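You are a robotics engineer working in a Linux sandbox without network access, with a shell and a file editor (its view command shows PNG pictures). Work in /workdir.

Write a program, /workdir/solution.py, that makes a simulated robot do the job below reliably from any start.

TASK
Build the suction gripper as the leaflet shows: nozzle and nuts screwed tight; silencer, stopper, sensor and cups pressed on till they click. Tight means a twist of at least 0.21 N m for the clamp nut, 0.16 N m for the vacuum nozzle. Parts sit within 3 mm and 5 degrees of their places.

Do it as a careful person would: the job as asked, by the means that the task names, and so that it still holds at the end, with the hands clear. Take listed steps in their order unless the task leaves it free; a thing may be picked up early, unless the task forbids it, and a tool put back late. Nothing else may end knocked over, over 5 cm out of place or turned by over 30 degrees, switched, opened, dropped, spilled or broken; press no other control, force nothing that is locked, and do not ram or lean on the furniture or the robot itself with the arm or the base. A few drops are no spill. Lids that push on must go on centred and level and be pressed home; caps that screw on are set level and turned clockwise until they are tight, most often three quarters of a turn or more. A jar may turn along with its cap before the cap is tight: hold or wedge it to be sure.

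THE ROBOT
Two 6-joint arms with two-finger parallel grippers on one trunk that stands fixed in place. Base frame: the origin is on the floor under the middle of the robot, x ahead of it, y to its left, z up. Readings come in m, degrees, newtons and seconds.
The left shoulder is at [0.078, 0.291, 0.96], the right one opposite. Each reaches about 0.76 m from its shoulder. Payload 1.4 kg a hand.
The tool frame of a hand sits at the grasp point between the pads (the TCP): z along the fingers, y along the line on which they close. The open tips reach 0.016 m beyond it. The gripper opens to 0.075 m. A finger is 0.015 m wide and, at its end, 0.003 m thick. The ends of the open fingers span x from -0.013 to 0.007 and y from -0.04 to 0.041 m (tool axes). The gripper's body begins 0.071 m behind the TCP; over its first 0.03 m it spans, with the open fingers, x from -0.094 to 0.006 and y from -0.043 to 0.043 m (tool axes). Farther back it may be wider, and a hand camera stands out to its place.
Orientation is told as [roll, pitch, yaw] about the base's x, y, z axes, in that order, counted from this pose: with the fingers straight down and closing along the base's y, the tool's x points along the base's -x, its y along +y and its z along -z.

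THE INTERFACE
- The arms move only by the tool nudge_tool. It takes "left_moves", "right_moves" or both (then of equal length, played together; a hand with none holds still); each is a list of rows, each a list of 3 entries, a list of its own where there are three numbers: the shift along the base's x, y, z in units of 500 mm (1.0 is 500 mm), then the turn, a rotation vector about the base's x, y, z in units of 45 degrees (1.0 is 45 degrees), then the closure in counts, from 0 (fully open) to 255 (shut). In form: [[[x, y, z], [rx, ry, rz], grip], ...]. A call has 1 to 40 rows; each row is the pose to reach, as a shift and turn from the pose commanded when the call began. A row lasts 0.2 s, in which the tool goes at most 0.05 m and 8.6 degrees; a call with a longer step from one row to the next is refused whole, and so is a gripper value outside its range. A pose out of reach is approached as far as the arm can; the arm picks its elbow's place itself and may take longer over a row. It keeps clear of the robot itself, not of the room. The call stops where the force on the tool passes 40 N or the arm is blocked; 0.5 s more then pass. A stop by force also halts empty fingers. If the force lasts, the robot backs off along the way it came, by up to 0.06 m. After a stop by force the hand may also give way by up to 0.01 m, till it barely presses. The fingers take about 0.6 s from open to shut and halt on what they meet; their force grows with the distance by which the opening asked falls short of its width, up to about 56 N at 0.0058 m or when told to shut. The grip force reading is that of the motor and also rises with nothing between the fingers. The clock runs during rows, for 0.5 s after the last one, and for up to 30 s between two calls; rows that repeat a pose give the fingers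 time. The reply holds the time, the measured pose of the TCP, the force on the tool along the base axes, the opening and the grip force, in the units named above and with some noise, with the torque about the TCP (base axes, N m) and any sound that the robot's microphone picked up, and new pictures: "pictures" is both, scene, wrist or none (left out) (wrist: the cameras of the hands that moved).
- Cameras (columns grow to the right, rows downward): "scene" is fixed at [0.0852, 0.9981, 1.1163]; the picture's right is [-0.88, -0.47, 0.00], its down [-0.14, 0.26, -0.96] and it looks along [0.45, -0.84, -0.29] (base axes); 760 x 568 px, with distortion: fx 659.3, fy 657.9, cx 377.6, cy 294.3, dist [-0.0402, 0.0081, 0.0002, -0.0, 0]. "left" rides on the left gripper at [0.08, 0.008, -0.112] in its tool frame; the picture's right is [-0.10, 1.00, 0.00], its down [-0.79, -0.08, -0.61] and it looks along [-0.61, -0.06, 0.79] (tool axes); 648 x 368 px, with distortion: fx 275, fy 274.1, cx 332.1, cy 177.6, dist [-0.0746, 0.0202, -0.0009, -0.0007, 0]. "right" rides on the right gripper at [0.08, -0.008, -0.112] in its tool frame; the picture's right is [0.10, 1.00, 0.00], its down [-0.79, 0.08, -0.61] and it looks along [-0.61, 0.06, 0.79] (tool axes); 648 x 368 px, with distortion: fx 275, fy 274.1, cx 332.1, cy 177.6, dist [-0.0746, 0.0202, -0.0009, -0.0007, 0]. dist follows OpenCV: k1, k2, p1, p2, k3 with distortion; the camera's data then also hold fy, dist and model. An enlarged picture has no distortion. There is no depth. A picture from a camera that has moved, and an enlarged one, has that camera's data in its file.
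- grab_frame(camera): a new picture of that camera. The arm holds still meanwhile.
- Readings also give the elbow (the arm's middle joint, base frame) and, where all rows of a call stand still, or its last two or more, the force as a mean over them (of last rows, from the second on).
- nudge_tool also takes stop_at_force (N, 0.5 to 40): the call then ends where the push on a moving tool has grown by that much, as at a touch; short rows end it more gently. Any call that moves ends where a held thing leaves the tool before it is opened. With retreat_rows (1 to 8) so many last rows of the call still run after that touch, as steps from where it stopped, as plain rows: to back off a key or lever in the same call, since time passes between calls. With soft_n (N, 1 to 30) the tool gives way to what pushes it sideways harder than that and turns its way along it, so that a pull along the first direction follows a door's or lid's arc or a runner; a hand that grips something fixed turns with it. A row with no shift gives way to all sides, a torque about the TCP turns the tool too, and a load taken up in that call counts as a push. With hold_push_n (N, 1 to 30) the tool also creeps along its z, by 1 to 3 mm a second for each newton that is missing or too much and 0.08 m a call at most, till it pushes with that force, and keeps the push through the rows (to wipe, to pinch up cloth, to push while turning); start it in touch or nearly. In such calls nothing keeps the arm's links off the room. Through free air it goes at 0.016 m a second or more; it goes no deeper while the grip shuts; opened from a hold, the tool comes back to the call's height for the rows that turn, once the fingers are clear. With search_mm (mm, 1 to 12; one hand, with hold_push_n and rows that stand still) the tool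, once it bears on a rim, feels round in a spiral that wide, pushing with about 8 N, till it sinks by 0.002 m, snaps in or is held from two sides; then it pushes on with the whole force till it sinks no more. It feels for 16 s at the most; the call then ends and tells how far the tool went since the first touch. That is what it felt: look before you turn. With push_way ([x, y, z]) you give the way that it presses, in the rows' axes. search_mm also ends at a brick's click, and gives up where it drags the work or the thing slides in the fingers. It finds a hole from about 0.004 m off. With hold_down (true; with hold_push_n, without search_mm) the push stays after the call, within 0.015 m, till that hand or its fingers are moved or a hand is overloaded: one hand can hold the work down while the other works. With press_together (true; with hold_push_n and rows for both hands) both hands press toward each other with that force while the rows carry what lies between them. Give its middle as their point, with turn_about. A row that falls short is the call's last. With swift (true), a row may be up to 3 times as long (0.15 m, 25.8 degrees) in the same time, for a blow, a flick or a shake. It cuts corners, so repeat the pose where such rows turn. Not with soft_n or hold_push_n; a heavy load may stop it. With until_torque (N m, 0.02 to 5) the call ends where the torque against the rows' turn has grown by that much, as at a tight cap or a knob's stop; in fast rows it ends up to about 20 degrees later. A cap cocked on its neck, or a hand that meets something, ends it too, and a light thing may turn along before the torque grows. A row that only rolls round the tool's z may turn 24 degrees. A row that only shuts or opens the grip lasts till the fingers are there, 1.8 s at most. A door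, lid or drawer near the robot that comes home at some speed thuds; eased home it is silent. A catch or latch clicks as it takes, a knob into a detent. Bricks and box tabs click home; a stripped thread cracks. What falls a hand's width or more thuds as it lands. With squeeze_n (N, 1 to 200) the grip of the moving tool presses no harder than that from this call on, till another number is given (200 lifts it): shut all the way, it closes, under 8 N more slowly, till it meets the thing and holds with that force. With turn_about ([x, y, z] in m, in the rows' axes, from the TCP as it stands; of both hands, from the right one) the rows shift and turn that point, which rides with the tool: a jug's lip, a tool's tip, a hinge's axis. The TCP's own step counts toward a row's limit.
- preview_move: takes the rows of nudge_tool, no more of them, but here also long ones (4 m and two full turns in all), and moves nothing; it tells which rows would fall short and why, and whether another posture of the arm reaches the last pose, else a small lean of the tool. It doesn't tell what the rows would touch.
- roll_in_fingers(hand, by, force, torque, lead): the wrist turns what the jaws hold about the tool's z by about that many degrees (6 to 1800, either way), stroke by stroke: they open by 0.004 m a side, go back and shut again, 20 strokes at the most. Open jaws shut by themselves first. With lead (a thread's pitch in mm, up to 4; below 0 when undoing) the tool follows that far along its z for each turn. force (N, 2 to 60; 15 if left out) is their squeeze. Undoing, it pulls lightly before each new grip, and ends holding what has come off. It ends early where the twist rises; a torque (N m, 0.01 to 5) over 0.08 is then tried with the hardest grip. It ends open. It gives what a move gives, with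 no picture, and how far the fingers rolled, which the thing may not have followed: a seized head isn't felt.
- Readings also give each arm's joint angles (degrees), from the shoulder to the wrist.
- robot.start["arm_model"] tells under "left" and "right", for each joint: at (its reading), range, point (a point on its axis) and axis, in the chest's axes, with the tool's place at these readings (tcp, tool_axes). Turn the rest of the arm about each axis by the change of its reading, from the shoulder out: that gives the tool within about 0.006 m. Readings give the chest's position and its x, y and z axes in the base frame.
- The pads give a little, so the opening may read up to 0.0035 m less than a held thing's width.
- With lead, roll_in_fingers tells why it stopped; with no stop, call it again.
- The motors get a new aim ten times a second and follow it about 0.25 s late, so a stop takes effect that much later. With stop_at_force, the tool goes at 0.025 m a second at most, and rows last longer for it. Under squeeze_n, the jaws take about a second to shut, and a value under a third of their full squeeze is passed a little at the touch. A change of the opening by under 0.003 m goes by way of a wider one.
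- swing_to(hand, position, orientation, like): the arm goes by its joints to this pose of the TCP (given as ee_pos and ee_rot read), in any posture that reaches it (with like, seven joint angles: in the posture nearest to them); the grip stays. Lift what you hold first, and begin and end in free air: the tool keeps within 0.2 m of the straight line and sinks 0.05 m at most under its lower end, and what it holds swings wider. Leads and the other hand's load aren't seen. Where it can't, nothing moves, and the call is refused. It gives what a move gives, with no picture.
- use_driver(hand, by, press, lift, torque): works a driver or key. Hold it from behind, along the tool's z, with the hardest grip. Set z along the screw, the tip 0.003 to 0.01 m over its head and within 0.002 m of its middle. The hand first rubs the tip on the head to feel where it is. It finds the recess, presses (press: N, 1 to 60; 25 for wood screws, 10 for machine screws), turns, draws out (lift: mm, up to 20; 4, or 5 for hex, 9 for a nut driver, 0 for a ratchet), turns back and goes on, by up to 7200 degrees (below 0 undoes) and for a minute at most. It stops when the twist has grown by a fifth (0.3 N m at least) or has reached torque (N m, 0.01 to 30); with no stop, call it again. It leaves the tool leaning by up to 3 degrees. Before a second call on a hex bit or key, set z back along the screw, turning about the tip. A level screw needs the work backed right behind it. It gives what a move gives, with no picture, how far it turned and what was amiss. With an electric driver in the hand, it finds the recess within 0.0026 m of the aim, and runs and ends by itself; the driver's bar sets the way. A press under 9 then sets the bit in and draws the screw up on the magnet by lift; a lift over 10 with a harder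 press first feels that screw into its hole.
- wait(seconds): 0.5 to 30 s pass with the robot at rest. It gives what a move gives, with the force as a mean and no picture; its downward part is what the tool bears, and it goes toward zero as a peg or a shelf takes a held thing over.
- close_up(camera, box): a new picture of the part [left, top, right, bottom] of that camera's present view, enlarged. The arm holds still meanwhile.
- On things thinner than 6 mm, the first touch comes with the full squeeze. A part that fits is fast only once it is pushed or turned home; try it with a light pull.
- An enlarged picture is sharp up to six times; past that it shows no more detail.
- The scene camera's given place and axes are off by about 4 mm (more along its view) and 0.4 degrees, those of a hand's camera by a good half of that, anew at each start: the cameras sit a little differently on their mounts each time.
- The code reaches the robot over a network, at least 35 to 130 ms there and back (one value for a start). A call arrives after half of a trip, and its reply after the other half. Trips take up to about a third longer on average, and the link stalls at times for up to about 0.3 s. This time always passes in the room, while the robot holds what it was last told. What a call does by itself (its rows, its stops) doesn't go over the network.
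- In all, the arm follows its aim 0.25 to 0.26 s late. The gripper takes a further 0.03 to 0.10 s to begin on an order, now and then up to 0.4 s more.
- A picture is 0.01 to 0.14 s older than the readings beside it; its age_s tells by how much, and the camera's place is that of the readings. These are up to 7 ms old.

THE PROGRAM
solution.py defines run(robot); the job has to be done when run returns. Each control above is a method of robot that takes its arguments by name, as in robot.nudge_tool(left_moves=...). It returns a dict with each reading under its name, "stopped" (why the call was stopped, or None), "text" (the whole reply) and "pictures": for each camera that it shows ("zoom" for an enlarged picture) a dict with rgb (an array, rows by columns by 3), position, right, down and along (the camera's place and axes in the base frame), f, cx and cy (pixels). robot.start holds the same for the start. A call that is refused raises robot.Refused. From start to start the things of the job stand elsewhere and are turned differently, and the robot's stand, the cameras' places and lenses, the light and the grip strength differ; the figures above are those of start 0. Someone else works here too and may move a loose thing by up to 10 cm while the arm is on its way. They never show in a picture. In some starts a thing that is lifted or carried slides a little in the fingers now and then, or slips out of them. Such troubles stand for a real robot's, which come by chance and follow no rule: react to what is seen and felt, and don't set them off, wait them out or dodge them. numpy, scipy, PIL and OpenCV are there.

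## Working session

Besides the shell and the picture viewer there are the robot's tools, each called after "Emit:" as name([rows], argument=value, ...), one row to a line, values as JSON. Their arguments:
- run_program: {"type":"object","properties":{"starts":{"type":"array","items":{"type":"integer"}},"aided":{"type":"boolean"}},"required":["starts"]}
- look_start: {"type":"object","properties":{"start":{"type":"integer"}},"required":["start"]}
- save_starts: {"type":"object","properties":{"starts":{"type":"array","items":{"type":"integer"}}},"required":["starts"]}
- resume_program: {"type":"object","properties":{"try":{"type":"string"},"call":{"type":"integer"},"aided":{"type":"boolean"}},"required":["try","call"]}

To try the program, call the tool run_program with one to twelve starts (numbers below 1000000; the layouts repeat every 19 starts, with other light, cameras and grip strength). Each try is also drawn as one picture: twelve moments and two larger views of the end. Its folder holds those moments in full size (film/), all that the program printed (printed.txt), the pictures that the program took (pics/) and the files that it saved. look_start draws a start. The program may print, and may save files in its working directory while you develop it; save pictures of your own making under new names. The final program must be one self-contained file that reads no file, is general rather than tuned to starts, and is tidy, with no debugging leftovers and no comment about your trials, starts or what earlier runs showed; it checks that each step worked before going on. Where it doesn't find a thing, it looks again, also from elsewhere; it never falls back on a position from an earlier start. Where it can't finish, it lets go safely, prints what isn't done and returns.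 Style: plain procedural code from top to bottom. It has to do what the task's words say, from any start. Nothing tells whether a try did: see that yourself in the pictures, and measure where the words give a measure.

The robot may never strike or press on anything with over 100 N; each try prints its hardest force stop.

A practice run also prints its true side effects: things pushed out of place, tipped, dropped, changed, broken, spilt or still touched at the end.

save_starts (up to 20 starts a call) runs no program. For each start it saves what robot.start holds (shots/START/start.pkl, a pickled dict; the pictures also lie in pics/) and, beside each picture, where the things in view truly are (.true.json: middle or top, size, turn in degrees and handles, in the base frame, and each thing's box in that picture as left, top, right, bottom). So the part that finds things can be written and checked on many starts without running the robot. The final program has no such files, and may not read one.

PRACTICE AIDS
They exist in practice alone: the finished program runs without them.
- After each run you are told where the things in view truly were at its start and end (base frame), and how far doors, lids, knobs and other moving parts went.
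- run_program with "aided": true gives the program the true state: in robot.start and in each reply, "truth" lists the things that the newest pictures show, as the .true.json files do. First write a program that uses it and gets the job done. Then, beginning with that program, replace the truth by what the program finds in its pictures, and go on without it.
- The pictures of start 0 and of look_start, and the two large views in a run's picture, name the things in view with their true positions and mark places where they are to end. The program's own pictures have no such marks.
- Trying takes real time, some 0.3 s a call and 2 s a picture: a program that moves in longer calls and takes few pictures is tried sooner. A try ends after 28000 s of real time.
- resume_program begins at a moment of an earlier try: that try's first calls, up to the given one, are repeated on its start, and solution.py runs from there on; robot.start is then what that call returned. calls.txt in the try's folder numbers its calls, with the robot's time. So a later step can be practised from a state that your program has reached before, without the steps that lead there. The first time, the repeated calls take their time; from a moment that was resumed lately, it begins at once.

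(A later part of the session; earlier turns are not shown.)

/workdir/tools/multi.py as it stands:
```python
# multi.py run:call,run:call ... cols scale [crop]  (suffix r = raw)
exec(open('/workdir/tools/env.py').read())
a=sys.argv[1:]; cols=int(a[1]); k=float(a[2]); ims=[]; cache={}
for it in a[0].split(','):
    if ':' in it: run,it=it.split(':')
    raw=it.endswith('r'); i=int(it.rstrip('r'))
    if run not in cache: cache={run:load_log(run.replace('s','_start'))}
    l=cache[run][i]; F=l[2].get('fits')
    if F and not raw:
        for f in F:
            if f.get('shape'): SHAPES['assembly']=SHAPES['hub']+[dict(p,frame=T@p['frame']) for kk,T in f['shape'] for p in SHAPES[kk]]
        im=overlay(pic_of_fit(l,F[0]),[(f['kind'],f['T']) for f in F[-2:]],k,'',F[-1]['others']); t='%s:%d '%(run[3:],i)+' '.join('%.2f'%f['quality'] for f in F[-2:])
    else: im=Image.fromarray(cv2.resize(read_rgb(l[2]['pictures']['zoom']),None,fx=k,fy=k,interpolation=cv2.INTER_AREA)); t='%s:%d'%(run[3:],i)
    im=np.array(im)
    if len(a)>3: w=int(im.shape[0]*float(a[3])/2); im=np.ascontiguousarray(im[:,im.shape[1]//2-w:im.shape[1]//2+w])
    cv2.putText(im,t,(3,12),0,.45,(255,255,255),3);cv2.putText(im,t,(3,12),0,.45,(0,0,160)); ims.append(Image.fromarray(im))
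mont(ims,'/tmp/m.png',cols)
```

```bash
cd /workdir && cat src/70_survey.py && cat src/20_models.py
```

```text
# ---------------------------------------------------------------- finding things on the bench

NEEDED = {"long": 2, "short": 2, "cup": 4, "sensor": 1, "stopper": 1, "silencer": 1, "nut": 4, "nozzle": 1}
# What gives each part away from afar: a patch's colour, its radius, and its height when standing or lying (mm).
PATCHES = {"long": ("blue", 11, [11]), "short": ("green", 11, [11]), "cup": ("orange", 17, [20]), "sensor": ("yellow", 9, [53, 9]),
           "stopper": ("red", 9, [16]), "silencer": ("brass", 9, [14]), "nut": ("black", 12, [11]), "nozzle": ("white", 12, [16])}
# Places to look at, for the left hand and mirrored for the right, with the hand's roll.
OVERVIEWS = [(0.5, 0.1, 0), (0.64, 0.2, 0), (0.6, 0.42, -60), (0.31, 0.42, 0), (0.47, 0.45, 70), (0.31, 0.12, 0)]
TOUR = [(hand, x, y * SIDE[hand], roll * SIDE[hand]) for hand in HANDS for x, y, roll in OVERVIEWS]


def disc(radius):
    size = 2 * round(radius / CELL) + 1
    return cv2.getStructuringElement(cv2.MORPH_ELLIPSE, (size, size))


def blurred(layer, radius):
    return cv2.filter2D(layer.astype(np.float32), -1, disc(radius) / disc(radius).sum())


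def overview(hand, x, y, roll):
    park(OTHER[hand])
    if arms[hand]["grip"] < 250:
        set_grip(hand, MM)
    travel(hand, viewpoint(hand, np.array([x, y, BENCH]), 0.34, -5, roll, SAFE + 0.03), SAFE + 0.02)
    return snap(hand)


def plan_view(picture, colour, height):
    """How well each cell of the map, at that height over the bench, shows a colour, and whether it is in view."""
    uv = project(picture, np.dstack([MAP, np.full(MAP.shape[:2], BENCH + height)]))
    in_view = in_frame(picture, uv) & (sample(picture["mask"], uv) == 0) & (norm(MAP - picture["pose"][:2, 3]) < 0.5)
    return sample(likeness(picture["tone"], colour).astype(np.float32), uv) * in_view, in_view


def chart_bench(pictures):
    """Maps the bench's outline and what is fixed on it: all that is neither bare wood nor a known part."""
    top, under = np.zeros_like(bench["bare"]), np.zeros_like(bench["bare"])
    for kind, T in standing():
        under[cells_of(apply(T, FINE[kind]))] = 1
        for picture in pictures:
            hull = cv2.convexHull(np.clip(project(picture, apply(T, FINE[kind])), -999, 1999).astype(np.int32))
            cv2.fillConvexPoly(picture["mask"], hull, 2)
    bench["bare"] |= cv2.dilate(under, disc(0.004))
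    for picture in pictures:
        bench["seen"] |= plan_view(picture, "any", 0)[1]
    rims = cv2.findContours(cv2.morphologyEx(bench["bare"], cv2.MORPH_OPEN, disc(0.016)), cv2.RETR_EXTERNAL, cv2.CHAIN_APPROX_SIMPLE)[0]
    if not rims:
        raise Trouble("the bench is not to be seen")
    cv2.fillConvexPoly(top, cv2.convexHull(max(rims, key=cv2.contourArea)), 1)
    fixed = cv2.morphologyEx(cv2.erode(top, disc(0.01)) & bench["seen"] & ~bench["bare"], cv2.MORPH_OPEN, disc(0.006))
    # Narrow things are low racks. A broad one may be the leaflet, which rises steeply from its near edge.
    broad = cv2.morphologyEx(cv2.morphologyEx(fixed, cv2.MORPH_CLOSE, disc(0.008)), cv2.MORPH_OPEN, np.ones((30, 60), np.uint8))
    height = np.minimum(2.2 * CELL * np.cumsum(np.maximum.accumulate(broad), axis=0), 0.28)
    every = np.s_[::2, ::2]
    tops = np.dstack([MAP, BENCH + 0.016 + height])[every][(fixed[every] + height[every] > 0) & (height[every] < 0.2)]
    bench.update(fixtures=np.vstack([tops, tops - UP * 0.01]), relief=np.maximum(cv2.dilate(height, disc(0.016)) - 0.06, 0),
                 room=cv2.distanceTransform(top & cv2.morphologyEx(bench["bare"], cv2.MORPH_CLOSE, disc(0.006)), cv2.DIST_L2, 5) * CELL)


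def patches(pictures, kind):
    """The places where a round patch of the part's colour stands out from the wood, clearest first."""
    colour, radius, heights = PATCHES[kind]
    found = []
    for height in heights:
        shown, in_view = np.sum([plan_view(picture, colour, height * MM) for picture in pictures], axis=0)
        shown /= np.maximum(in_view, 1)
        score = (blurred(shown, radius * MM) - blurred(shown, 2.5 * radius * MM)) * (blurred(bench["bare"], 0.04) > 0.52)
        peaks = (score > 0.12) & (score >= cv2.dilate(score, disc(2 * radius * MM)))
        blobs, _, middles = cv2.connectedComponentsWithStats((score > 0.12).astype(np.uint8))[1:]
        places = middles[blobs[peaks], ::-1] * CELL + MAP[0, 0] if kind in POST else MAP[peaks]
        found += [(value, np.r_[place, BENCH + height * MM]) for value, place in zip(score[peaks], places)]
    log("patches", kind, np.sort([value for value, _ in found])[::-1][:12])  #dbg
    return [place for _, place in sorted(found, key=lambda item: -item[0])[:14]]


def resting(kind, R):
    """The pose of a part that is turned that way and rests on the origin's level."""
    return pose(-UP * (FINE[kind] @ R[2]).min(), R)


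def ways_to_rest(kind):
    """Standing, on its side or on its head, each with the turns on the bench that look different."""
    if kind in POST:
        tilts = [([0, 0, 0], TURNS), ([90, 0, 0], TURNS), ([-90, 0, 0], TURNS)]
    else:
        tilts = [([0, 0, 0], TURNS[:1]), ([0, 180, 0], TURNS[:1]), ([0, 66 if kind == "cup" else 90, 0], TURNS)]
    return [turns @ resting(kind, turn(np.array(tilt) * DEG)) for tilt, turns in tilts]


def is_near(point, things, distance):
    return any(norm(apply(T, COARSE[kind])[:, :2] - point[:2]).min() < distance for kind, T in things)


def floors_at(point):
    """The heights on which a loose part may rest there: the bench, the hub plate, or an arm on the hub."""
    arms_on = [(part["kind"], part["pose"]) for part in mounted() if part["kind"] in POST]
    present = [True, is_near(point, standing()[:1], 0.015), is_near(point, arms_on, 0.025)]
    return BENCH + np.array([0, PLATE, PLATE + ARM_THICK])[present] * MM


def identify(kind, patch):
    """Looks closely at a patch and tries the part there in each way that it can rest. Gives the best pose and how well it fits."""
    hand = nearer_hand(patch)
    park(OTHER[hand])
    travel(hand, viewpoint(hand, patch, 0.27 if kind in POST else 0.22))
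    mark = np.array([POST.get(kind, 0) / 2, 0, PATCHES[kind][2][0]]) * MM
    picture = snap(hand, patch, size_of(kind) * 1.5 + 0.055)
    best = (None, -1.0)
    for floor in floors_at(patch):
        for k, rests in enumerate(ways_to_rest(kind)):
            place = on_ray(picture, project(picture, patch), np.r_[patch[:2], floor + apply(rests[0], mark)[2]], 0.1)
            guesses = [shifted(rest, place - apply(rest, mark)) for rest in rests]
            T, quality = locate(picture, kind, guesses, 0.03 + mark[0], 2 * MM, (0.5, 3, 8)[k] * DEG, standing(), tries=4)
            best = max(best, (T, quality - 0.05 * (k > 0) - 0.03 * (floor > BENCH)), key=lambda item: item[1])
    log("  try", kind, patch, "%.2f" % best[1], "" if upright(best[0]) else "tilt %.0f" % (np.arccos(best[0][2, 2]) / DEG))  #dbg
    return best


def missing(kind):
    return NEEDED[kind] - sum(part["kind"] == kind and part["state"] != "lost" for part in parts)


def try_places(kind, places):
    """Looks for missing parts of a kind at these places. Gives the fits that were not clear enough, the best first."""
    doubtful = []
    for place in places:
        known = standing(parts[0], *[part for part in mounted() if part["kind"] in POST and part["kind"] != kind])
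        if missing(kind) and not is_near(place, known, 0.007):
            T, quality = identify(kind, place)
            if quality > 0.62 and not is_near(apply(T, middle_of(kind)), known, 0.007):
                parts.append(dict(kind=kind, pose=T, state="loose"))
            elif quality > 0.42 and PATCHES[kind][0] in HUES:
                doubtful.append((quality, T))
    return [T for _, T in sorted(doubtful, key=lambda item: -item[0])]


def survey(views, last_resort=False):
    """Looks over the bench from these views, then closely at what may be a missing part.
    As a last resort it makes do with unclear fits, and combs the hub, against which little stands out."""
    pictures = [overview(*view) for view in views]
    for p in pictures: robot.log[p["call"]][2]["overview"] = True  #dbg
    for picture in pictures:
        bench["bare"] |= cv2.morphologyEx((plan_view(picture, "wood", 0)[0] > 0.5).astype(np.uint8), cv2.MORPH_OPEN, disc(0.006))
    round_hub = sorted(lattice(np.arange(-2, 3) * 0.045, np.arange(-1.5, 2) * 0.05), key=norm)
    for kind in filter(missing, NEEDED):
        doubtful = try_places(kind, sorted(patches(pictures, kind), key=lambda patch: is_near(patch, standing(), 0.01)))
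        if last_resort:
            for T in doubtful:
                if missing(kind) and not is_near(apply(T, middle_of(kind)), standing(), 0.01):
                    parts.append(dict(kind=kind, pose=T, state="loose"))
            try_places(kind, [apply(parts[0]["pose"], [x, y, 0.02]) for x, y in round_hub])
    chart_bench(pictures)


def views_round(place):
    return [(nearer_hand(place), min(place[0], 0.66), place[1], roll) for roll in (-70, 0, 70)]


def find_hub(views):
    """Knows the hub by its red and its yellow ring."""
    for view in views:
        picture = overview(*view)
        centres = []
        for colour in ("red", "yellow"):
            rings = cv2.dilate((plan_view(picture, colour, PLATE * MM)[0] > 0.15).astype(np.uint8), disc(0.01))
            centres.append(cv2.connectedComponentsWithStats(rings)[3][1:, ::-1] * CELL + MAP[0, 0])
        for red, yellow in ((red, yellow) for red in centres[0] for yellow in centres[1]):
            if abs(norm(red - yellow) - 2 * RING_Y * MM) < 0.016:
                T = flat_pose(*(red + yellow) / 2, BENCH, np.arctan2(yellow[0] - red[0], red[1] - yellow[1]))
                found, quality = measure_hub(view[0], T, rough=True)[1:]
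                if quality > 0.55:
                    return flat_pose(*found[:2, 3], BENCH, yaw_of(found))
    raise Trouble("the hub plate is not to be seen")


# ---------------------------------------------------------------- the parts' shapes (mm)

def solid(colour, profile, at=(0, 0), half=(0, 0), yaw=0.0, creases=()):
    """A profile of (radius, height) swept round a point, line or rectangle; creases are its rings that show as lines."""
    profile = np.array(profile, float) * MM
    hx, hy = np.array(half) * MM
    corners = np.array([[hx, hy], [-hx, hy], [-hx, -hy], [hx, -hy], [hx, hy]])
    steps = int(np.clip(profile[:, 0].max() / MM * 1.3, 4, 18))
    core, out = [], []
    for k in range(4):
        for a in (k + (np.arange(steps) + 0.5) / steps) * np.pi / 2:
            core.append(corners[k])
            out.append([np.cos(a), np.sin(a)])
        n = int(norm(corners[k + 1] - corners[k]) / (2 * MM))
        for s in (np.arange(n) + 0.5) / max(n, 1):
            core.append(corners[k] + s * (corners[k + 1] - corners[k]))
            out.append([np.cos((k + 1) * np.pi / 2), np.sin((k + 1) * np.pi / 2)])
    pad = ((0, 0), (0, 1))
    return dict(colour=colour, profile=profile, half=np.array([hx, hy]), creases=creases,
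                frame=flat_pose(at[0] * MM, at[1] * MM, 0, yaw), core=np.pad(core, pad), out=np.pad(out, pad))


def ring(colour, radius, height, at=(0, 0)):
    """A circle on a flat face: a hole's mouth or the edge of a painted mark."""
    return solid(colour, [(radius, height)], at, creases=(0,))


PLATE, ARM_THICK, PIN_STEP = 12.0, 14.0, 17.0
RING_Y = 37.0
STUDS = [(-58, 34, 145), (-58, -34, -145), (58, 34, 35), (58, -34, -35)]
POST = {"long": 94.5, "short": 64.5}


def hub_shape():
    shape = [solid("white", [(0.1, 0), (0.1, PLATE)], half=(67.45, 53.45)),
             solid("steel", [(5, PLATE), (5, 21.5), (3.7, 22.8)]),
             ring("red", 14.5, PLATE, (0, RING_Y)), ring("white", 10.4, PLATE, (0, RING_Y)),
             ring("yellow", 14.5, PLATE, (0, -RING_Y)), ring("white", 10.4, PLATE, (0, -RING_Y))]
    for (x, y, yaw), leg in zip(STUDS, (52, 52, 36, 36)):
        way = np.array([np.cos(yaw * DEG), np.sin(yaw * DEG)])
        shape += [solid("white", [(14.55, 0), (14.55, PLATE)], (x, y) + way * leg / 2, (leg / 2, 0), yaw * DEG),
                  solid("steel", [(4, PLATE), (4, 36.8), (2.7, 38.1)], (x, y)),
                  solid("steel", [(3, PLATE), (3, 18.9), (1.7, 20.2)], (x, y) + way * PIN_STEP)]
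    return shape


def arm_shape(colour, post):
    return [solid(colour, [(12.75, 0), (12.75, ARM_THICK)], (post / 2, 0), (post / 2, 0)),
            ring("any", 4.7, ARM_THICK), ring("any", 3.6, ARM_THICK, (PIN_STEP, 0)),
            solid("brass", [(7.4, ARM_THICK), (7.4, 29), (6.4, 30), (4, 30), (4, 38.8), (2.7, 40.1)], (post, 0))]


SHAPES = {
    "hub": hub_shape(),
    "assembly": hub_shape(),
    "long": arm_shape("blue", POST["long"]),
    "short": arm_shape("green", POST["short"]),
    "nut": [solid("black", [(8, 0), (8, 5), (13.7, 5), (13.7, 14.9)], creases=(3,)), ring("any", 4.55, 14.9)],
    "nozzle": [solid("steel", [(11, 0), (11, 5), (13.6, 5), (13.6, 16.8), (10.9, 16.8), (10.9, 24.6), (9.8, 25.8), (4, 25.8),
                               (4, 32.8), (3, 33.8)], creases=(3, 5, 6, 9))],
    "silencer": [solid("brass", [(9.4, 0), (9.4, 8.5), (9, 9), (8, 22.9), (6.5, 25.1)], creases=(4,))],
    "stopper": [solid("red", [(4, 0), (5, 1), (5, 10), (9, 10), (9, 22.6), (7.5, 24.1)], creases=(5,))],
    "sensor": [solid("steel", [(6, 0), (7, 1), (7, 10), (9.45, 10), (9.45, 46)]),
               solid("yellow", [(9, 46), (9, 57), (8, 58)], creases=(0, 2))],
    "cup": [solid("orange", [(9, 0), (9, 11), (16, 13.5), (16, 15.4), (11, 19), (20, 25), (20, 26)], creases=(6,))],
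}


def inside(part, points, margin):
    """Which points (in the solid's own frame) lie more than the margin deep in it."""
    r, z = part["profile"].T
    gap = np.abs(points[..., :2]) - part["half"]
    away = norm(np.maximum(gap, 0)) + np.minimum(gap.max(-1), 0)
    height = points[..., 2]
    return (height > z[0] + margin) & (height < z[-1] - margin) & (away < np.interp(height, z, r) - margin)


def hidden(points, eye, things):
    """Which points the things, a list of (kind, pose), hide from the eye."""
    out = np.zeros(len(points), bool)
    for kind, T in things:
        for part in SHAPES[kind]:
            r, z = part["profile"].T
            if len(z) < 2:
                continue
            back = inverse(T @ part["frame"])
            start = apply(back, points)
            way = unit(apply(back, eye) - start) + 1e-9
            size = part["half"] + r.max()
            a, b = (np.r_[-size, z[0]] - start) / way, (np.r_[size, z[-1]] - start) / way
            near, far = np.maximum(np.minimum(a, b).max(1), 0), np.maximum(a, b).min(1)
            hit = np.flatnonzero((far > near) & ~out)
            along = near[hit, None] + (far - near)[hit, None] * np.linspace(0.02, 0.98, 25)
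            out[hit] = inside(part, start[hit, None] + way[hit, None] * along[..., None], 0.12 * MM).any(1)
    return out


def outline(kind, eye):
    """Points on the edges that a part shows to an eye (both in the part's frame): place, tangent, outward way, colour."""
    rows, colours = [], []
    for part in SHAPES[kind]:
        profile, core, out = part["profile"], part["core"], part["out"]
        seen_from = apply(inverse(part["frame"]), eye)
        rings = core + profile[:, :1, None] * out + profile[:, 1:, None] * UP
        slopes = np.vstack([[1, 0], unit(np.diff(profile, axis=0)), [-1, 0]])
        normals = slopes[:, 1:, None] * out - slopes[:, :1, None] * UP
        found = []
        for i, points in enumerate(rings):
            sight = unit(seen_from - points)
            below, above = (sight * normals[i]).sum(1), (sight * normals[i + 1]).sum(1)
            convex = slopes[i, 0] * slopes[i + 1, 1] - slopes[i, 1] * slopes[i + 1, 0] > 0
            rim = (below * above < 0) & convex
            keep = rim | ((above > 0.1) & (i in part["creases"]))
            outward = np.where(rim[:, None], normals[i] + normals[i + 1], out if i == len(rings) - 1 else -UP)
            found.append(np.stack([points, np.cross(UP, out), outward], 1)[keep])
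            length = norm(profile[min(i + 1, len(profile) - 1)] - profile[i])
            if length > 2 * MM and profile[i, 0] > MM:
                for j in np.flatnonzero(above * np.roll(above, 1) < 0):
                    w = above[j] / (above[j] - above[j - 1])
                    low, high, normal = ((1 - w) * v[j] + w * v[j - 1] for v in (points, rings[i + 1], normals[i + 1]))
                    n = int(length / (1.2 * MM))
                    found.append(np.array([[low + (high - low) * (k + 0.5) / n, unit(high - low), normal] for k in range(n)]))
        found = np.concatenate(found) @ part["frame"][:3, :3].T
        found[:, 0] += part["frame"][:3, 3]
        if part["half"].any():
            for neighbour in SHAPES[kind]:
                if neighbour is not part and neighbour["half"].any():
                    found = found[~inside(neighbour, apply(inverse(neighbour["frame"]), found[:, 0]), -MM)]
        rows.append(found)
        colours += [part["colour"]] * len(found)
    return np.concatenate(rows), np.array(colours)


def surface(kind, step):
    """Points spread over a part, about a step apart."""
    points = []
    for part in SHAPES[kind]:
        profile = part["profile"]
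        if len(profile) > 1:
            profile = np.vstack([[0, profile[0, 1]], profile, [0, profile[-1, 1]]])
            along = np.r_[0, np.cumsum(norm(np.diff(profile, axis=0)))]
            r, z = (np.interp(np.r_[along, np.arange(0, along[-1], step)], along, v)[:, None, None] for v in profile.T)
            hx, hy = part["half"]
            lid = [[x, y, profile[-1, 1]] for x in np.arange(-hx, hx + 1e-9, step) for y in np.arange(-hy, hy + 1e-9, step)]
            points.append(apply(part["frame"], np.vstack([(part["core"] + r * part["out"] + z * UP).reshape(-1, 3), lid])))
    points = np.vstack(points)
    return points[np.unique(np.floor(points / step), axis=0, return_index=True)[1]]


FINE = {kind: surface(kind, 2 * MM) for kind in SHAPES}
COARSE = {kind: surface(kind, 7 * MM) for kind in SHAPES}
```

```bash
cd /workdir && python3 tools/multi.py 032s78:108r,108,159r,159,169r,169,176r,176 4 0.45
```

```text
(no output)
```

View /tmp/m.png

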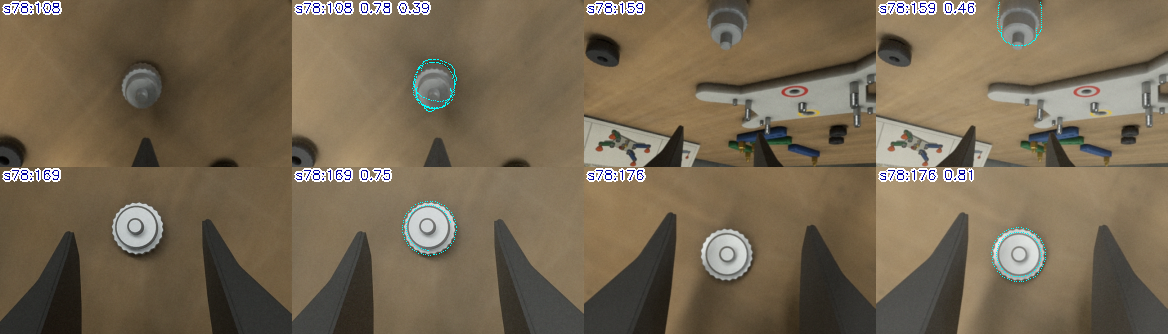

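```bash
cd /workdir && cat src/80_handling.py
```

```text
# ---------------------------------------------------------------- picking up and putting down

# Where the pads may take each part, best first (mm): along it, height, width there, and whether it is round there.
GRIPS = {"nut": [(0, 10, 27.4, True), (0, 13, 27.4, True)],
         "nozzle": [(0, 11, 27.2, True), (0, 22, 27.2, True), (0, 31, 8, True)],
         "silencer": [(0, 13, 18.4, True), (0, 21, 18.4, True)],
         "stopper": [(0, 21.5, 18, True)],
         "cup": [(0, 22, 40, True)],
         "sensor": [(0, 28, 19, True), (0, 42, 19, True)],
         "long": [(18, 9.5, 25.5, False), (50, 9.5, 25.5, False), (POST["long"], 24, 14, True)],
         "short": [(18, 9.5, 25.5, False), (36, 9.5, 25.5, False), (POST["short"], 24, 14, True)]}
TURNS = np.array([flat_pose(0, 0, 0, yaw) for yaw in np.arange(0, 360, 10) * DEG])
EASY_LEANS = (0, 7, 14, 21, 28)
LEANS = (-42, -40, -36, -30, -20, -10, *EASY_LEANS, 35, 40, *range(44, 69, 2))
ANY_TAKER = [(hand, heading) for hand in HANDS for heading in (0, np.pi)]


def upright(T):
    return T[2, 2] > np.cos(15 * DEG)


def lowest(kind, T):
    return apply(T, FINE[kind])[:, 2].min()


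def pinch(lean):
    """The tool's pose for a grip at the origin, heading along x. A leaning hand grips nearer to its tips."""
    return pose([0, 0, 0], hand_axes(0, lean * DEG)) @ pose(-PAD - ramp(lean, 0, 35) * np.array([2, 0, 2.5]) * MM)


def effort(hand, poses, opening, tree, lenient=False):
    """A cost for each pose of the hand; infinite where it can't go."""
    shape, poses = poses.shape[:-2], poses.reshape(-1, 4, 4)
    q, room = solve(hand, poses)
    cost = np.full(len(poses), np.inf)
    ok = np.flatnonzero(room > -3 * DEG * lenient)
    fingers = np.vstack([finger_cloud(opening), CAMERA[hand]])
    body, tips = apply_each(poses[ok], BODY), apply_each(poses[ok], fingers)
    ok = ok[(body[..., 2].min(1) > BENCH + 3 * MM) & (tips[..., 2].min(1) > BENCH + MM) & (own_clearance(body) > 0)]
    gaps = [clearance(pose(UP * rise) @ poses[ok], fingers, tree) for rise in (0, 0.012, 0.025)]
    gap = np.min(gaps + [clearance(poses[ok], BODY, tree, 0.03) - 0.008], axis=0) + 1.5 * MM * lenient
    strain = norm(q[:, 4:]) ** 2 / 2 + 2 * ramp(room, 10 * DEG, 0) + 8 * ramp(q[:, 2], 46 * DEG, LOWEST[2])
    cost[ok] = np.where(gap > 2 * MM, 0.012 / np.maximum(gap, MM), np.inf) + strain[ok]
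    return cost.reshape(shape)


def grip_frames(kind, T, makeshift=False):
    """For each grip on a part: the frames in which the hand may pinch it, the width between the pads, and a handicap.
    Makeshift grips, askew or from end to end, serve only to shift the part as it lies."""
    on_end = abs(T[2, 2]) > np.cos(25 * DEG)
    axis = T[:3, 0 if on_end else 2]
    floor, length = max(lowest(kind, T), BENCH), FINE[kind][:, 2].max()

    def at(along, height):
        x, y, z = apply(T, [along, 0, height])
        return flat_pose(x, y, max(z, floor + 9.5 * MM), np.arctan2(axis[1], axis[0]))

    grips = [(at(along * MM, height * MM) @ (TURNS if is_round and on_end else TURNS[::18]), width * MM, rank)
             for rank, (along, height, width, is_round) in enumerate(GRIPS[kind]) if on_end or is_round]
    if not makeshift or kind in POST:
        return grips
    if not on_end:
        grips.append((at(0, length / 2) @ TURNS[9::18], length + 0.012 * (kind == "cup"), 2))
    return [(frames @ pose([0, 0, 0], turn(np.eye(3)[0 if on_end else 2] * skew * DEG)), width + abs(skew) / 4 * MM, rank + abs(skew) / 8)
            for frames, width, rank in grips for skew in (0, 18, -18, 36, -36)]


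def grasps(part, leans=LEANS, makeshift=False):
    """The ways in which either hand can take a part, easiest first."""
    T, tree, found = part["pose"], obstacles(part), []
    pinches = np.array([pinch(lean) for lean in leans])
    for frames, width, rank in grip_frames(part["kind"], T, makeshift):
        openings = np.minimum(width + np.array([18, 7]) * MM, 0.075)
        for hand in HANDS:
            for group in [frames] if len(frames) > 2 else frames[:, None]:
                poses = group @ pinches[:, None]
                costs = np.stack([effort(hand, poses, opening, tree) + extra for opening, extra in zip(openings, (0, 1.5))], 1)
                for lean, row, cost in zip(leans, poses, costs):
                    k, best = np.unravel_index(cost.argmin(), cost.shape)
                    found.append(dict(hand=hand, hold=inverse(row[best]) @ T, opening=openings[k], width=width, rank=rank,
                                      lean=lean,  #dbg
                                      cost=cost.min() + rank + abs(lean) / 10))
    return sorted((grasp for grasp in found if np.isfinite(grasp["cost"])), key=lambda grasp: grasp["cost"])


def size_of(kind):
    return np.ptp(FINE[kind], axis=0).max()


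def mounted():
    return [part for part in parts if part["state"] == "mounted"]


def loose(*kinds):
    return [part for part in parts if part["state"] == "loose" and part["kind"] in (kinds or NEEDED)]


def relocate(part, T):
    """Notes a part's new pose. What is mounted moves with the hub, and is looked for together with it."""
    for other in mounted() if part is parts[0] else []:
        other["pose"] = T @ inverse(part["pose"]) @ other["pose"]
    part["pose"] = T
    SHAPES["assembly"] = SHAPES["hub"] + [dict(piece, frame=inverse(parts[0]["pose"]) @ other["pose"] @ piece["frame"])
                                          for other in mounted() for piece in SHAPES[other["kind"]]]


def in_the_way(hand, part):
    """What may hide a part from a hand's camera."""
    load = arms[hand]["load"]
    return standing(part, *(mounted() if part is parts[0] else [])) + ([(load["kind"], tool_pose(hand) @ load["in hand"])] if load else [])


def observe(hand, part, span):
    """Brings a loose part's pose up to date from the hand's camera, if it still lies within the span."""
    kind, T, others = "assembly" if part is parts[0] else part["kind"], part["pose"], in_the_way(hand, part)
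    has_heading = kind in POST or part is parts[0] or not upright(T)
    T = flat_pose(*T[:3, 3], yaw_of(T)) if upright(T) else T
    picture = snap(hand, apply(T, middle_of(kind)), min(size_of(kind), 0.16) + 2 * span + 0.015)
    height, tilt = (1.5 + 2.5 * ramp(picture["pose"][2, 3], BENCH + 0.13, BENCH + 0.08)) * MM, (0.3 if upright(T) else 3) * DEG
    guesses = swivelled(kind, T, [yaw for yaw in sorted(range(-48, 49, 8), key=abs) if abs(yaw) <= 1600 * span * has_heading])
    floors = np.array([BENCH]) if part is parts[0] else floors_at(apply(T, middle_of(kind)))
    rises = floors - lowest(kind, T)
    fits = [locate(picture, kind, [shifted(G, UP * rise) for G in guesses], span, height, tilt, others) for rise in rises]
    best = np.argmax([quality for _, quality in fits] - 3 * np.abs(rises))
    found, quality = fits[best]
    if upright(T) and floors[best] == BENCH and sound_height(picture, kind, found, others):
        found, quality = locate(picture, kind, [flat_pose(*found[:2, 3], BENCH, yaw_of(found))], 0.01, height, tilt, others)
    log("  seen %s %.2f" % (kind, quality), mm(difference(found, T)))  #dbg
    if quality > 0.38:
        relocate(part, flat_pose(*found[:3, 3], yaw_of(found if has_heading else T)) if upright(T) else found)
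    return quality > 0.38


def look_over(hand, part):
    """Observes a loose part from where it is in plain view, and from other sides if need be."""
    park(OTHER[hand])
    for roll in (0, 60, -60):
        travel(hand, viewpoint(hand, apply(part["pose"], middle_of(part["kind"])), 0.2 + size_of(part["kind"]) / 4, 0, roll))
        if observe(hand, part, 0.03):
            return
    part["state"] = "lost"
    raise Trouble("the %s is no longer where it was" % part["kind"])


def is_holding(hand):
    return arms[hand]["opening"] > 0.004


def look_at_load(hand):
    """Measures how the part sits between the fingers, where it may have slipped; tells whether it was seen there."""
    part, tool = arms[hand]["load"], tool_pose(hand)
    kind, T = part["kind"], tool @ part["in hand"]
    if not is_holding(hand):
        raise Trouble("the %s is not between the fingers" % kind)
    picture = snap(hand, apply(T, middle_of(kind)), size_of(kind) + 0.03)
    spread = np.array([3, 1.5, 1, 3, 3, 3] if kind == "cup" else [3, 0.5, 1, 0.5, 3, 1]) * np.repeat([MM, DEG], 3)
    others = [thing for thing in standing(parts[0]) if norm((thing[1] - T)[:3, 3]) < 0.1]

    def slipped(aside, sunk, swing):
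        return tool @ pose(PAD + np.array([aside, 0, sunk]) * MM, turn([0, swing * DEG, 0])) @ pose(-PAD) @ part["in hand"]

    def fit(start, prior):
        found, quality = refine(picture, kind, start, prior, spread, tool[:3, :3], others, slack=2.5 * MM)
        change = difference(found, T)
        return quality - 6 * norm(change[:3]) - 0.2 * norm(change[3:]) - 0.12 * (prior is not T), quality, found

    fits = [fit(slipped(aside, 0, 0), T) for aside in (0, -2, 2, -4, 4)]
    if max(score for score, _, _ in fits) < 0.6:
        slips = [slipped(0, sunk, swing) for sunk in range(-9, 10, 3) for swing in range(-32, 33, 8) if sunk >= 0 or swing == 0]
        fits += [fit(G, G) for G in search(picture, kind, slips, 0.018, others)[:14]]
    _, quality, found = max(fits, key=lambda item: item[0])
    show(picture, kind, found, quality, others)  #dbg
    log("  in hand %.2f" % quality, mm(difference(inverse(tool) @ found, part["in hand"])))  #dbg
    is_seen = quality > (0.35 if kind in ("sensor", "silencer") else 0.45)
    if is_seen:
        part["in hand"] = inverse(tool) @ found
    return is_seen


def pick_up(part, grasp):
    hand, planned = grasp["hand"], part["pose"]

    def goal():
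        return part["pose"] @ inverse(grasp["hold"])

    def look(span):
        if not observe(hand, part, span):
            here = tool_pose(hand)
            look_over(hand, part)
            travel(hand, here)
        if norm(difference(part["pose"], planned) * np.repeat([1, 0.04], 3)) > 0.008:
            raise Trouble("the %s lies differently than planned" % part["kind"])

    log("pick", part["kind"], planned[:3, 3], {k: grasp.get(k) for k in ("hand", "lean", "rank")}, "%.1f" % grasp["cost"])  #dbg
    park(OTHER[hand])
    set_grip(hand, grasp["opening"])
    top = apply(planned, FINE[part["kind"]])[:, 2].max()
    tips = apply(goal(), finger_cloud(0))[:, 2].min()
    travel(hand, above(hand, goal(), SAFE - tips))
    look(0.02)
    glide(hand, above(hand, goal(), top + 0.01 - tips))
    look(0.008)
    glide(hand, goal(), 0.25)
    slack = 1 + ramp(arms[hand]["joints"][2], 55 * DEG, EASY_ELBOW)
    if slack > 1 and part is not parts[0]:
        observe(hand, part, 0.006)
    settle(hand, goal(), PAD, 0.7 * MM * slack, 1 * MM * slack, 0.8 * DEG * slack)
    set_grip(hand, 0)
    log("  width %.1f" % (arms[hand]["opening"] / MM), mm(difference(tool_pose(hand), goal())))  #dbg
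    if not is_holding(hand):
        set_grip(hand, grasp["opening"])
        raise Trouble("the fingers missed the %s" % part["kind"])
    hold = inverse(tool_pose(hand)) @ part["pose"]
    hold[1, 3] = grasp["hold"][1, 3]
    part.update({"state": "held", "in hand": hold, "width": grasp["width"]})
    arms[hand]["load"] = part


def withdraw(hand):
    T = tool_pose(hand)
    glide(hand, above(hand, T, 0.03), 0.3, free=False)
    glide(hand, above(hand, T, max(0.05, SAFE + 0.015 - T[2, 3])), 0.8)


def let_go(hand, state, place):
    part = arms[hand]["load"]
    arms[hand]["load"], part["state"] = None, state
    relocate(part, place)
    relax(hand)
    set_grip(hand, part["width"] + 0.011)
    withdraw(hand)


def put_down(hand, place):
    part = arms[hand]["load"]
    part["pose"] = place

    def goal(rise):
        return above(hand, shifted(place, UP * (rise - MM)) @ inverse(part["in hand"]), MM)

    travel(hand, above(hand, goal(0), 0.025))
    look_at_load(hand)
    glide(hand, goal(0.003), 0.25, free=False)
    glide(hand, goal(-0.002), 0.15, free=False)
    let_go(hand, "loose", place)
    if not observe(hand, part, 0.015):
        look_over(hand, part)


def bring(part, takers=ANY_TAKER, next_grasp=None):
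    """Stands a part on a free spot, as handy as can be for one of the takers: (hand, its heading on an arm).
    Where that can't be done with one grip, lays the part where it can be turned upright next."""
    kind, T = part["kind"], part["pose"]
    tree = obstacles(part)
    crowd = cKDTree(np.vstack([tree.data[::5, :2], bench["reserved"]]))
    places = flat_poses(lattice(np.arange(0.24, 0.7, 0.02), np.arange(-0.6, 0.6, 0.02)), np.arange(0, 360, 20) * DEG)
    spine = apply_each(places, np.outer(np.linspace(0, POST.get(kind, 0) * MM, 4), [1, 0, 0]))
    room = np.minimum(crowd.query(spine[..., :2])[0], room_at(spine)).min(1) - FINE[kind][:, 1].max()
    places, room = places[room > 0.018], room[room > 0.018]
    spots, yaws = places[:, :3, 3], np.arctan2(places[:, 1, 0], places[:, 0, 0])
    unhandy = np.min([200 * np.maximum(np.abs(stretch(hand, spots) - 0.36) - 0.08, 0)
                      + (kind in POST) * 10 * np.maximum(np.abs(wrapped(yaws + heading - bearing(hand, spots))) - 1.3, 0)
                      for hand, heading in takers], axis=0)
    cost = unhandy + 3 * norm(spots - T[:3, 3]) + 3 * ramp(room, 0.055, 0.02)
    if next_grasp:
        cost += 3 * np.minimum(effort(next_grasp["hand"], places @ inverse(next_grasp["hold"]), next_grasp["opening"], tree), 20)

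    def option(grasp, R):
        rest = resting(kind, R)
        rest = shifted(rest, (middle_of(kind) - apply(rest, middle_of(kind))) * [1, 1, 0])
        poses = places @ rest @ inverse(grasp["hold"])
        ranked = np.argsort(np.where(solve(grasp["hand"], poses)[1] > 8 * DEG, cost, np.inf))[:200 if upright(rest) else 700]
        total = cost[ranked] + effort(grasp["hand"], poses[ranked], grasp["width"] + 0.011, tree) + 2 * grasp["cost"]
        if not upright(rest) and np.isfinite(total.min()):
            frames, width, _ = grip_frames(kind, places[0] @ rest)[0]
            holds = inverse(places[0]) @ np.array([frame @ pinch(lean) for frame in frames[::len(frames) // 2] for lean in (-40, 50)])
            holds = holds[holds[:, :3, 2] @ rest[:3, 2] < (1 if rest[2, 2] < -0.5 else -0.5)]
            onward = np.min([effort(hand, places[ranked, None] @ holds, width + 0.018, tree) for hand in HANDS], axis=(0, 2))
            total += 2 * np.minimum(onward, 20) + 10 * ramp(room[ranked], 0.07, 0.03)
        return total.min(), grasp, places[ranked[total.argmin()]] @ rest

    def stages():
        """Grasps, each with how the part is to be turned: upright, from its head onto its side, or as it is."""
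        plain = grasps(part)
        yield [(grasp, np.eye(3)) for grasp in plain if grasp["hold"][2, 2] < -0.3][:40]
        yield [(grasp, turn(grasp["hold"][1, :3] * way * np.pi / 2)) for grasp in plain for way in (-1, 1)
               if T[2, 2] < -0.9 and grasp["hold"][2, 2] < 0.85]
        yield [(grasp, turn(-UP * yaw_of(T)) @ T[:3, :3]) for grasp in grasps(part, makeshift=True)[:16:2]]

    for stage in stages():
        total, grasp, place = min((option(*move) for move in stage), key=lambda item: item[0], default=(np.inf, None, None))
        if np.isfinite(total):
            log("bring", kind, "to", place[:2, 3], "yaw %.0f tilt %.0f cost %.1f" % (yaw_of(place) / DEG, np.arccos(place[2, 2] * 0.99999) / DEG, total))  #dbg
            pick_up(part, grasp)
            return put_down(grasp["hand"], place)
    part["state"] = "lost"
    raise Trouble("no hand can take the %s" % kind)


def raking_stroke(hand, part, hold):
    """Motor angles with which a long arm, hanging from the outstretched hand, draws a part in as far as there is room; and the part's shift."""
    T, tree = part["pose"], obstacles(part)
    middle = apply(T, middle_of(part["kind"]))
    line = flat_pose(*middle[:2], BENCH + 0.01, bearing(hand, middle))
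    points, slants = apply(inverse(line) @ T, FINE[part["kind"]]), np.arange(25) * DEG
    touching = np.array([line @ pose([(points @ [1, 0, np.tan(slant)]).max(), 0, 0], turn([0, -np.pi / 2 - slant, 0]))
                         @ pose([12.75 * MM, 0, -ARM_THICK * MM]) @ inverse(hold) for slant in slants])
    path, shift, gap = [], np.zeros(3), clearance(T[None], COARSE[part["kind"]], tree, 0.032)
    for pull in np.arange(-0.018, 0.1, 0.004):
        moved = pose(-pull * line[:3, 0])
        cost = effort(hand, pose(-0.012 * UP) @ moved @ touching, 0.026, tree) + 12 * slants
        if np.isinf(cost.min()) or (pull > 0 and clearance(moved[None] @ T, COARSE[part["kind"]], tree, 0.032) < gap - 2 * MM):
            break
        path.append(solve(hand, moved @ touching[cost.argmin()])[0])
        shift = moved[:3, 3] * (pull > 0)
    return path, shift


def rake_in(part):
    """Draws a part that the fingers can't reach nearer, if a long arm is still at hand for that."""
    hand = nearer_hand(part["pose"][:3, 3])
    grasp = dict(hand=hand, hold=inverse(pose([0.09, 0, 9.5 * MM]) @ pinch(-32)), opening=0.042, width=0.0255, cost=0)
    rakes = [rake for rake in loose("long") if rake is not part]
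    if not rakes or not raking_stroke(hand, part, grasp["hold"])[1].any():
        return
    rake = min(rakes, key=lambda rake: stretch(hand, rake["pose"][:3, 3]))
    for attempt in range(4):
        if upright(rake["pose"]) and effort(hand, rake["pose"] @ inverse(grasp["hold"]), grasp["opening"], obstacles(rake)) < 4 + 2 * attempt:
            break
        bring(rake, [(hand, 0)], grasp)
        if stretch(hand, rake["pose"][:3, 3]) < 0.6:
            look_over(hand, rake)
    else:
        return
    look_over(hand, part)
    pick_up(rake, grasp)
    withdraw(hand)
    look_at_load(hand)
    path, shift = raking_stroke(hand, part, rake["in hand"])
    log("rake", part["kind"], part["pose"][:3, 3], shift, np.array(path)[[0, -1]] / DEG if path else "")  #dbg
    if shift.any():
        travel(hand, above(hand, tool_pose(hand, path[0]), 0.04))
        glide(hand, tool_pose(hand, path[0]), 0.25, free=False)
        log("  rake down", mm(difference(tool_pose(hand), tool_pose(hand, path[0]))))  #dbg
        part["pose"] = shifted(part["pose"], shift)
        follow(hand, path, 0.2, free=False)
        log("  rake end", mm(difference(tool_pose(hand), tool_pose(hand, path[-1]))))  #dbg
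        follow(hand, path[:-6:-1], 0.3, free=False)
    put_down(hand, rake["pose"])
    look_over(hand, part)


def gather_far_parts():
    for part in loose():
        if min(stretch(hand, apply(part["pose"], middle_of(part["kind"]))) for hand in HANDS) > (0.68 if upright(part["pose"]) else 0.6):
            if not any(grasp["cost"] < 11 for grasp in grasps(part, makeshift=True)):
                rake_in(part)
            bring(part)
```

```bash
cd /workdir && for s in 94 126 127 66 76 77 79 82 87 91 92; do echo "-- $s"; grep -n "TROUBLE" runs/032_start$s/trace.txt | cut -c1-120; grep " try .*tilt" runs/032_start$s/trace.txt; done
```

```text
-- 94
48:140 332s TROUBLE the nut is no longer where it was
427:1180 2247s TROUBLE the nut lies differently than planned
514:1430 2689s TROUBLE the stopper lies differently than planned
527:1448 2720s TROUBLE the stopper sits badly between the fingers
540:1478 2769s TROUBLE the stopper sits badly between the fingers
553:1509 2821s TROUBLE the stopper sits badly between the fingers
562:1528 2864s TROUBLE the stopper lies differently than planned
575:1547 2900s TROUBLE the stopper sits badly between the fingers
585:1568 2945s TROUBLE the stopper lies differently than planned
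590:1576 2963s TROUBLE the stopper lies differently than planned
596:1582 2983s TROUBLE the stopper lies differently than planned
601:1588 2996s TROUBLE the stopper lies differently than planned
607:1594 3017s TROUBLE the stopper lies differently than planned
612:1600 3030s TROUBLE the stopper lies differently than planned
619:1608 3053s TROUBLE the stopper lies differently than planned
624:1616 3070s TROUBLE the stopper lies differently than planned
636:1640 3122s TROUBLE the stopper lies differently than planned
-- 126
179:443 926s TROUBLE the long is no longer where it was
667:1647 3129s TROUBLE the left arm was stopped: stopped in row 4 (left hand): the force on the tool passed its limit at
-- 127
90:208 459s TROUBLE the long lies differently than planned
141:298 650s TROUBLE the right arm was stopped: stopped in row 9 (right hand): the held thing left the tool; the command
88 188s   try cup [ 0.47 -0.35  0.76] 0.90 tilt 69
309 670s   try nozzle [ 0.73 -0.32  0.76] 0.77 tilt 91
-- 66
487:1385 2740s TROUBLE the silencer is no longer where it was
114 265s   try sensor [0.33 0.05 0.75] 0.20 tilt 90
-- 76
546:1481 2816s TROUBLE the cup is no longer where it was
-- 77
461:1289 2596s TROUBLE the silencer is no longer where it was
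-- 79
-- 82
93 206s   try sensor [ 0.47 -0.28  0.75] 0.32 tilt 81
-- 87
90 203s   try sensor [ 0.5  -0.11  0.75] 0.69 tilt 90
-- 91
-- 92
```

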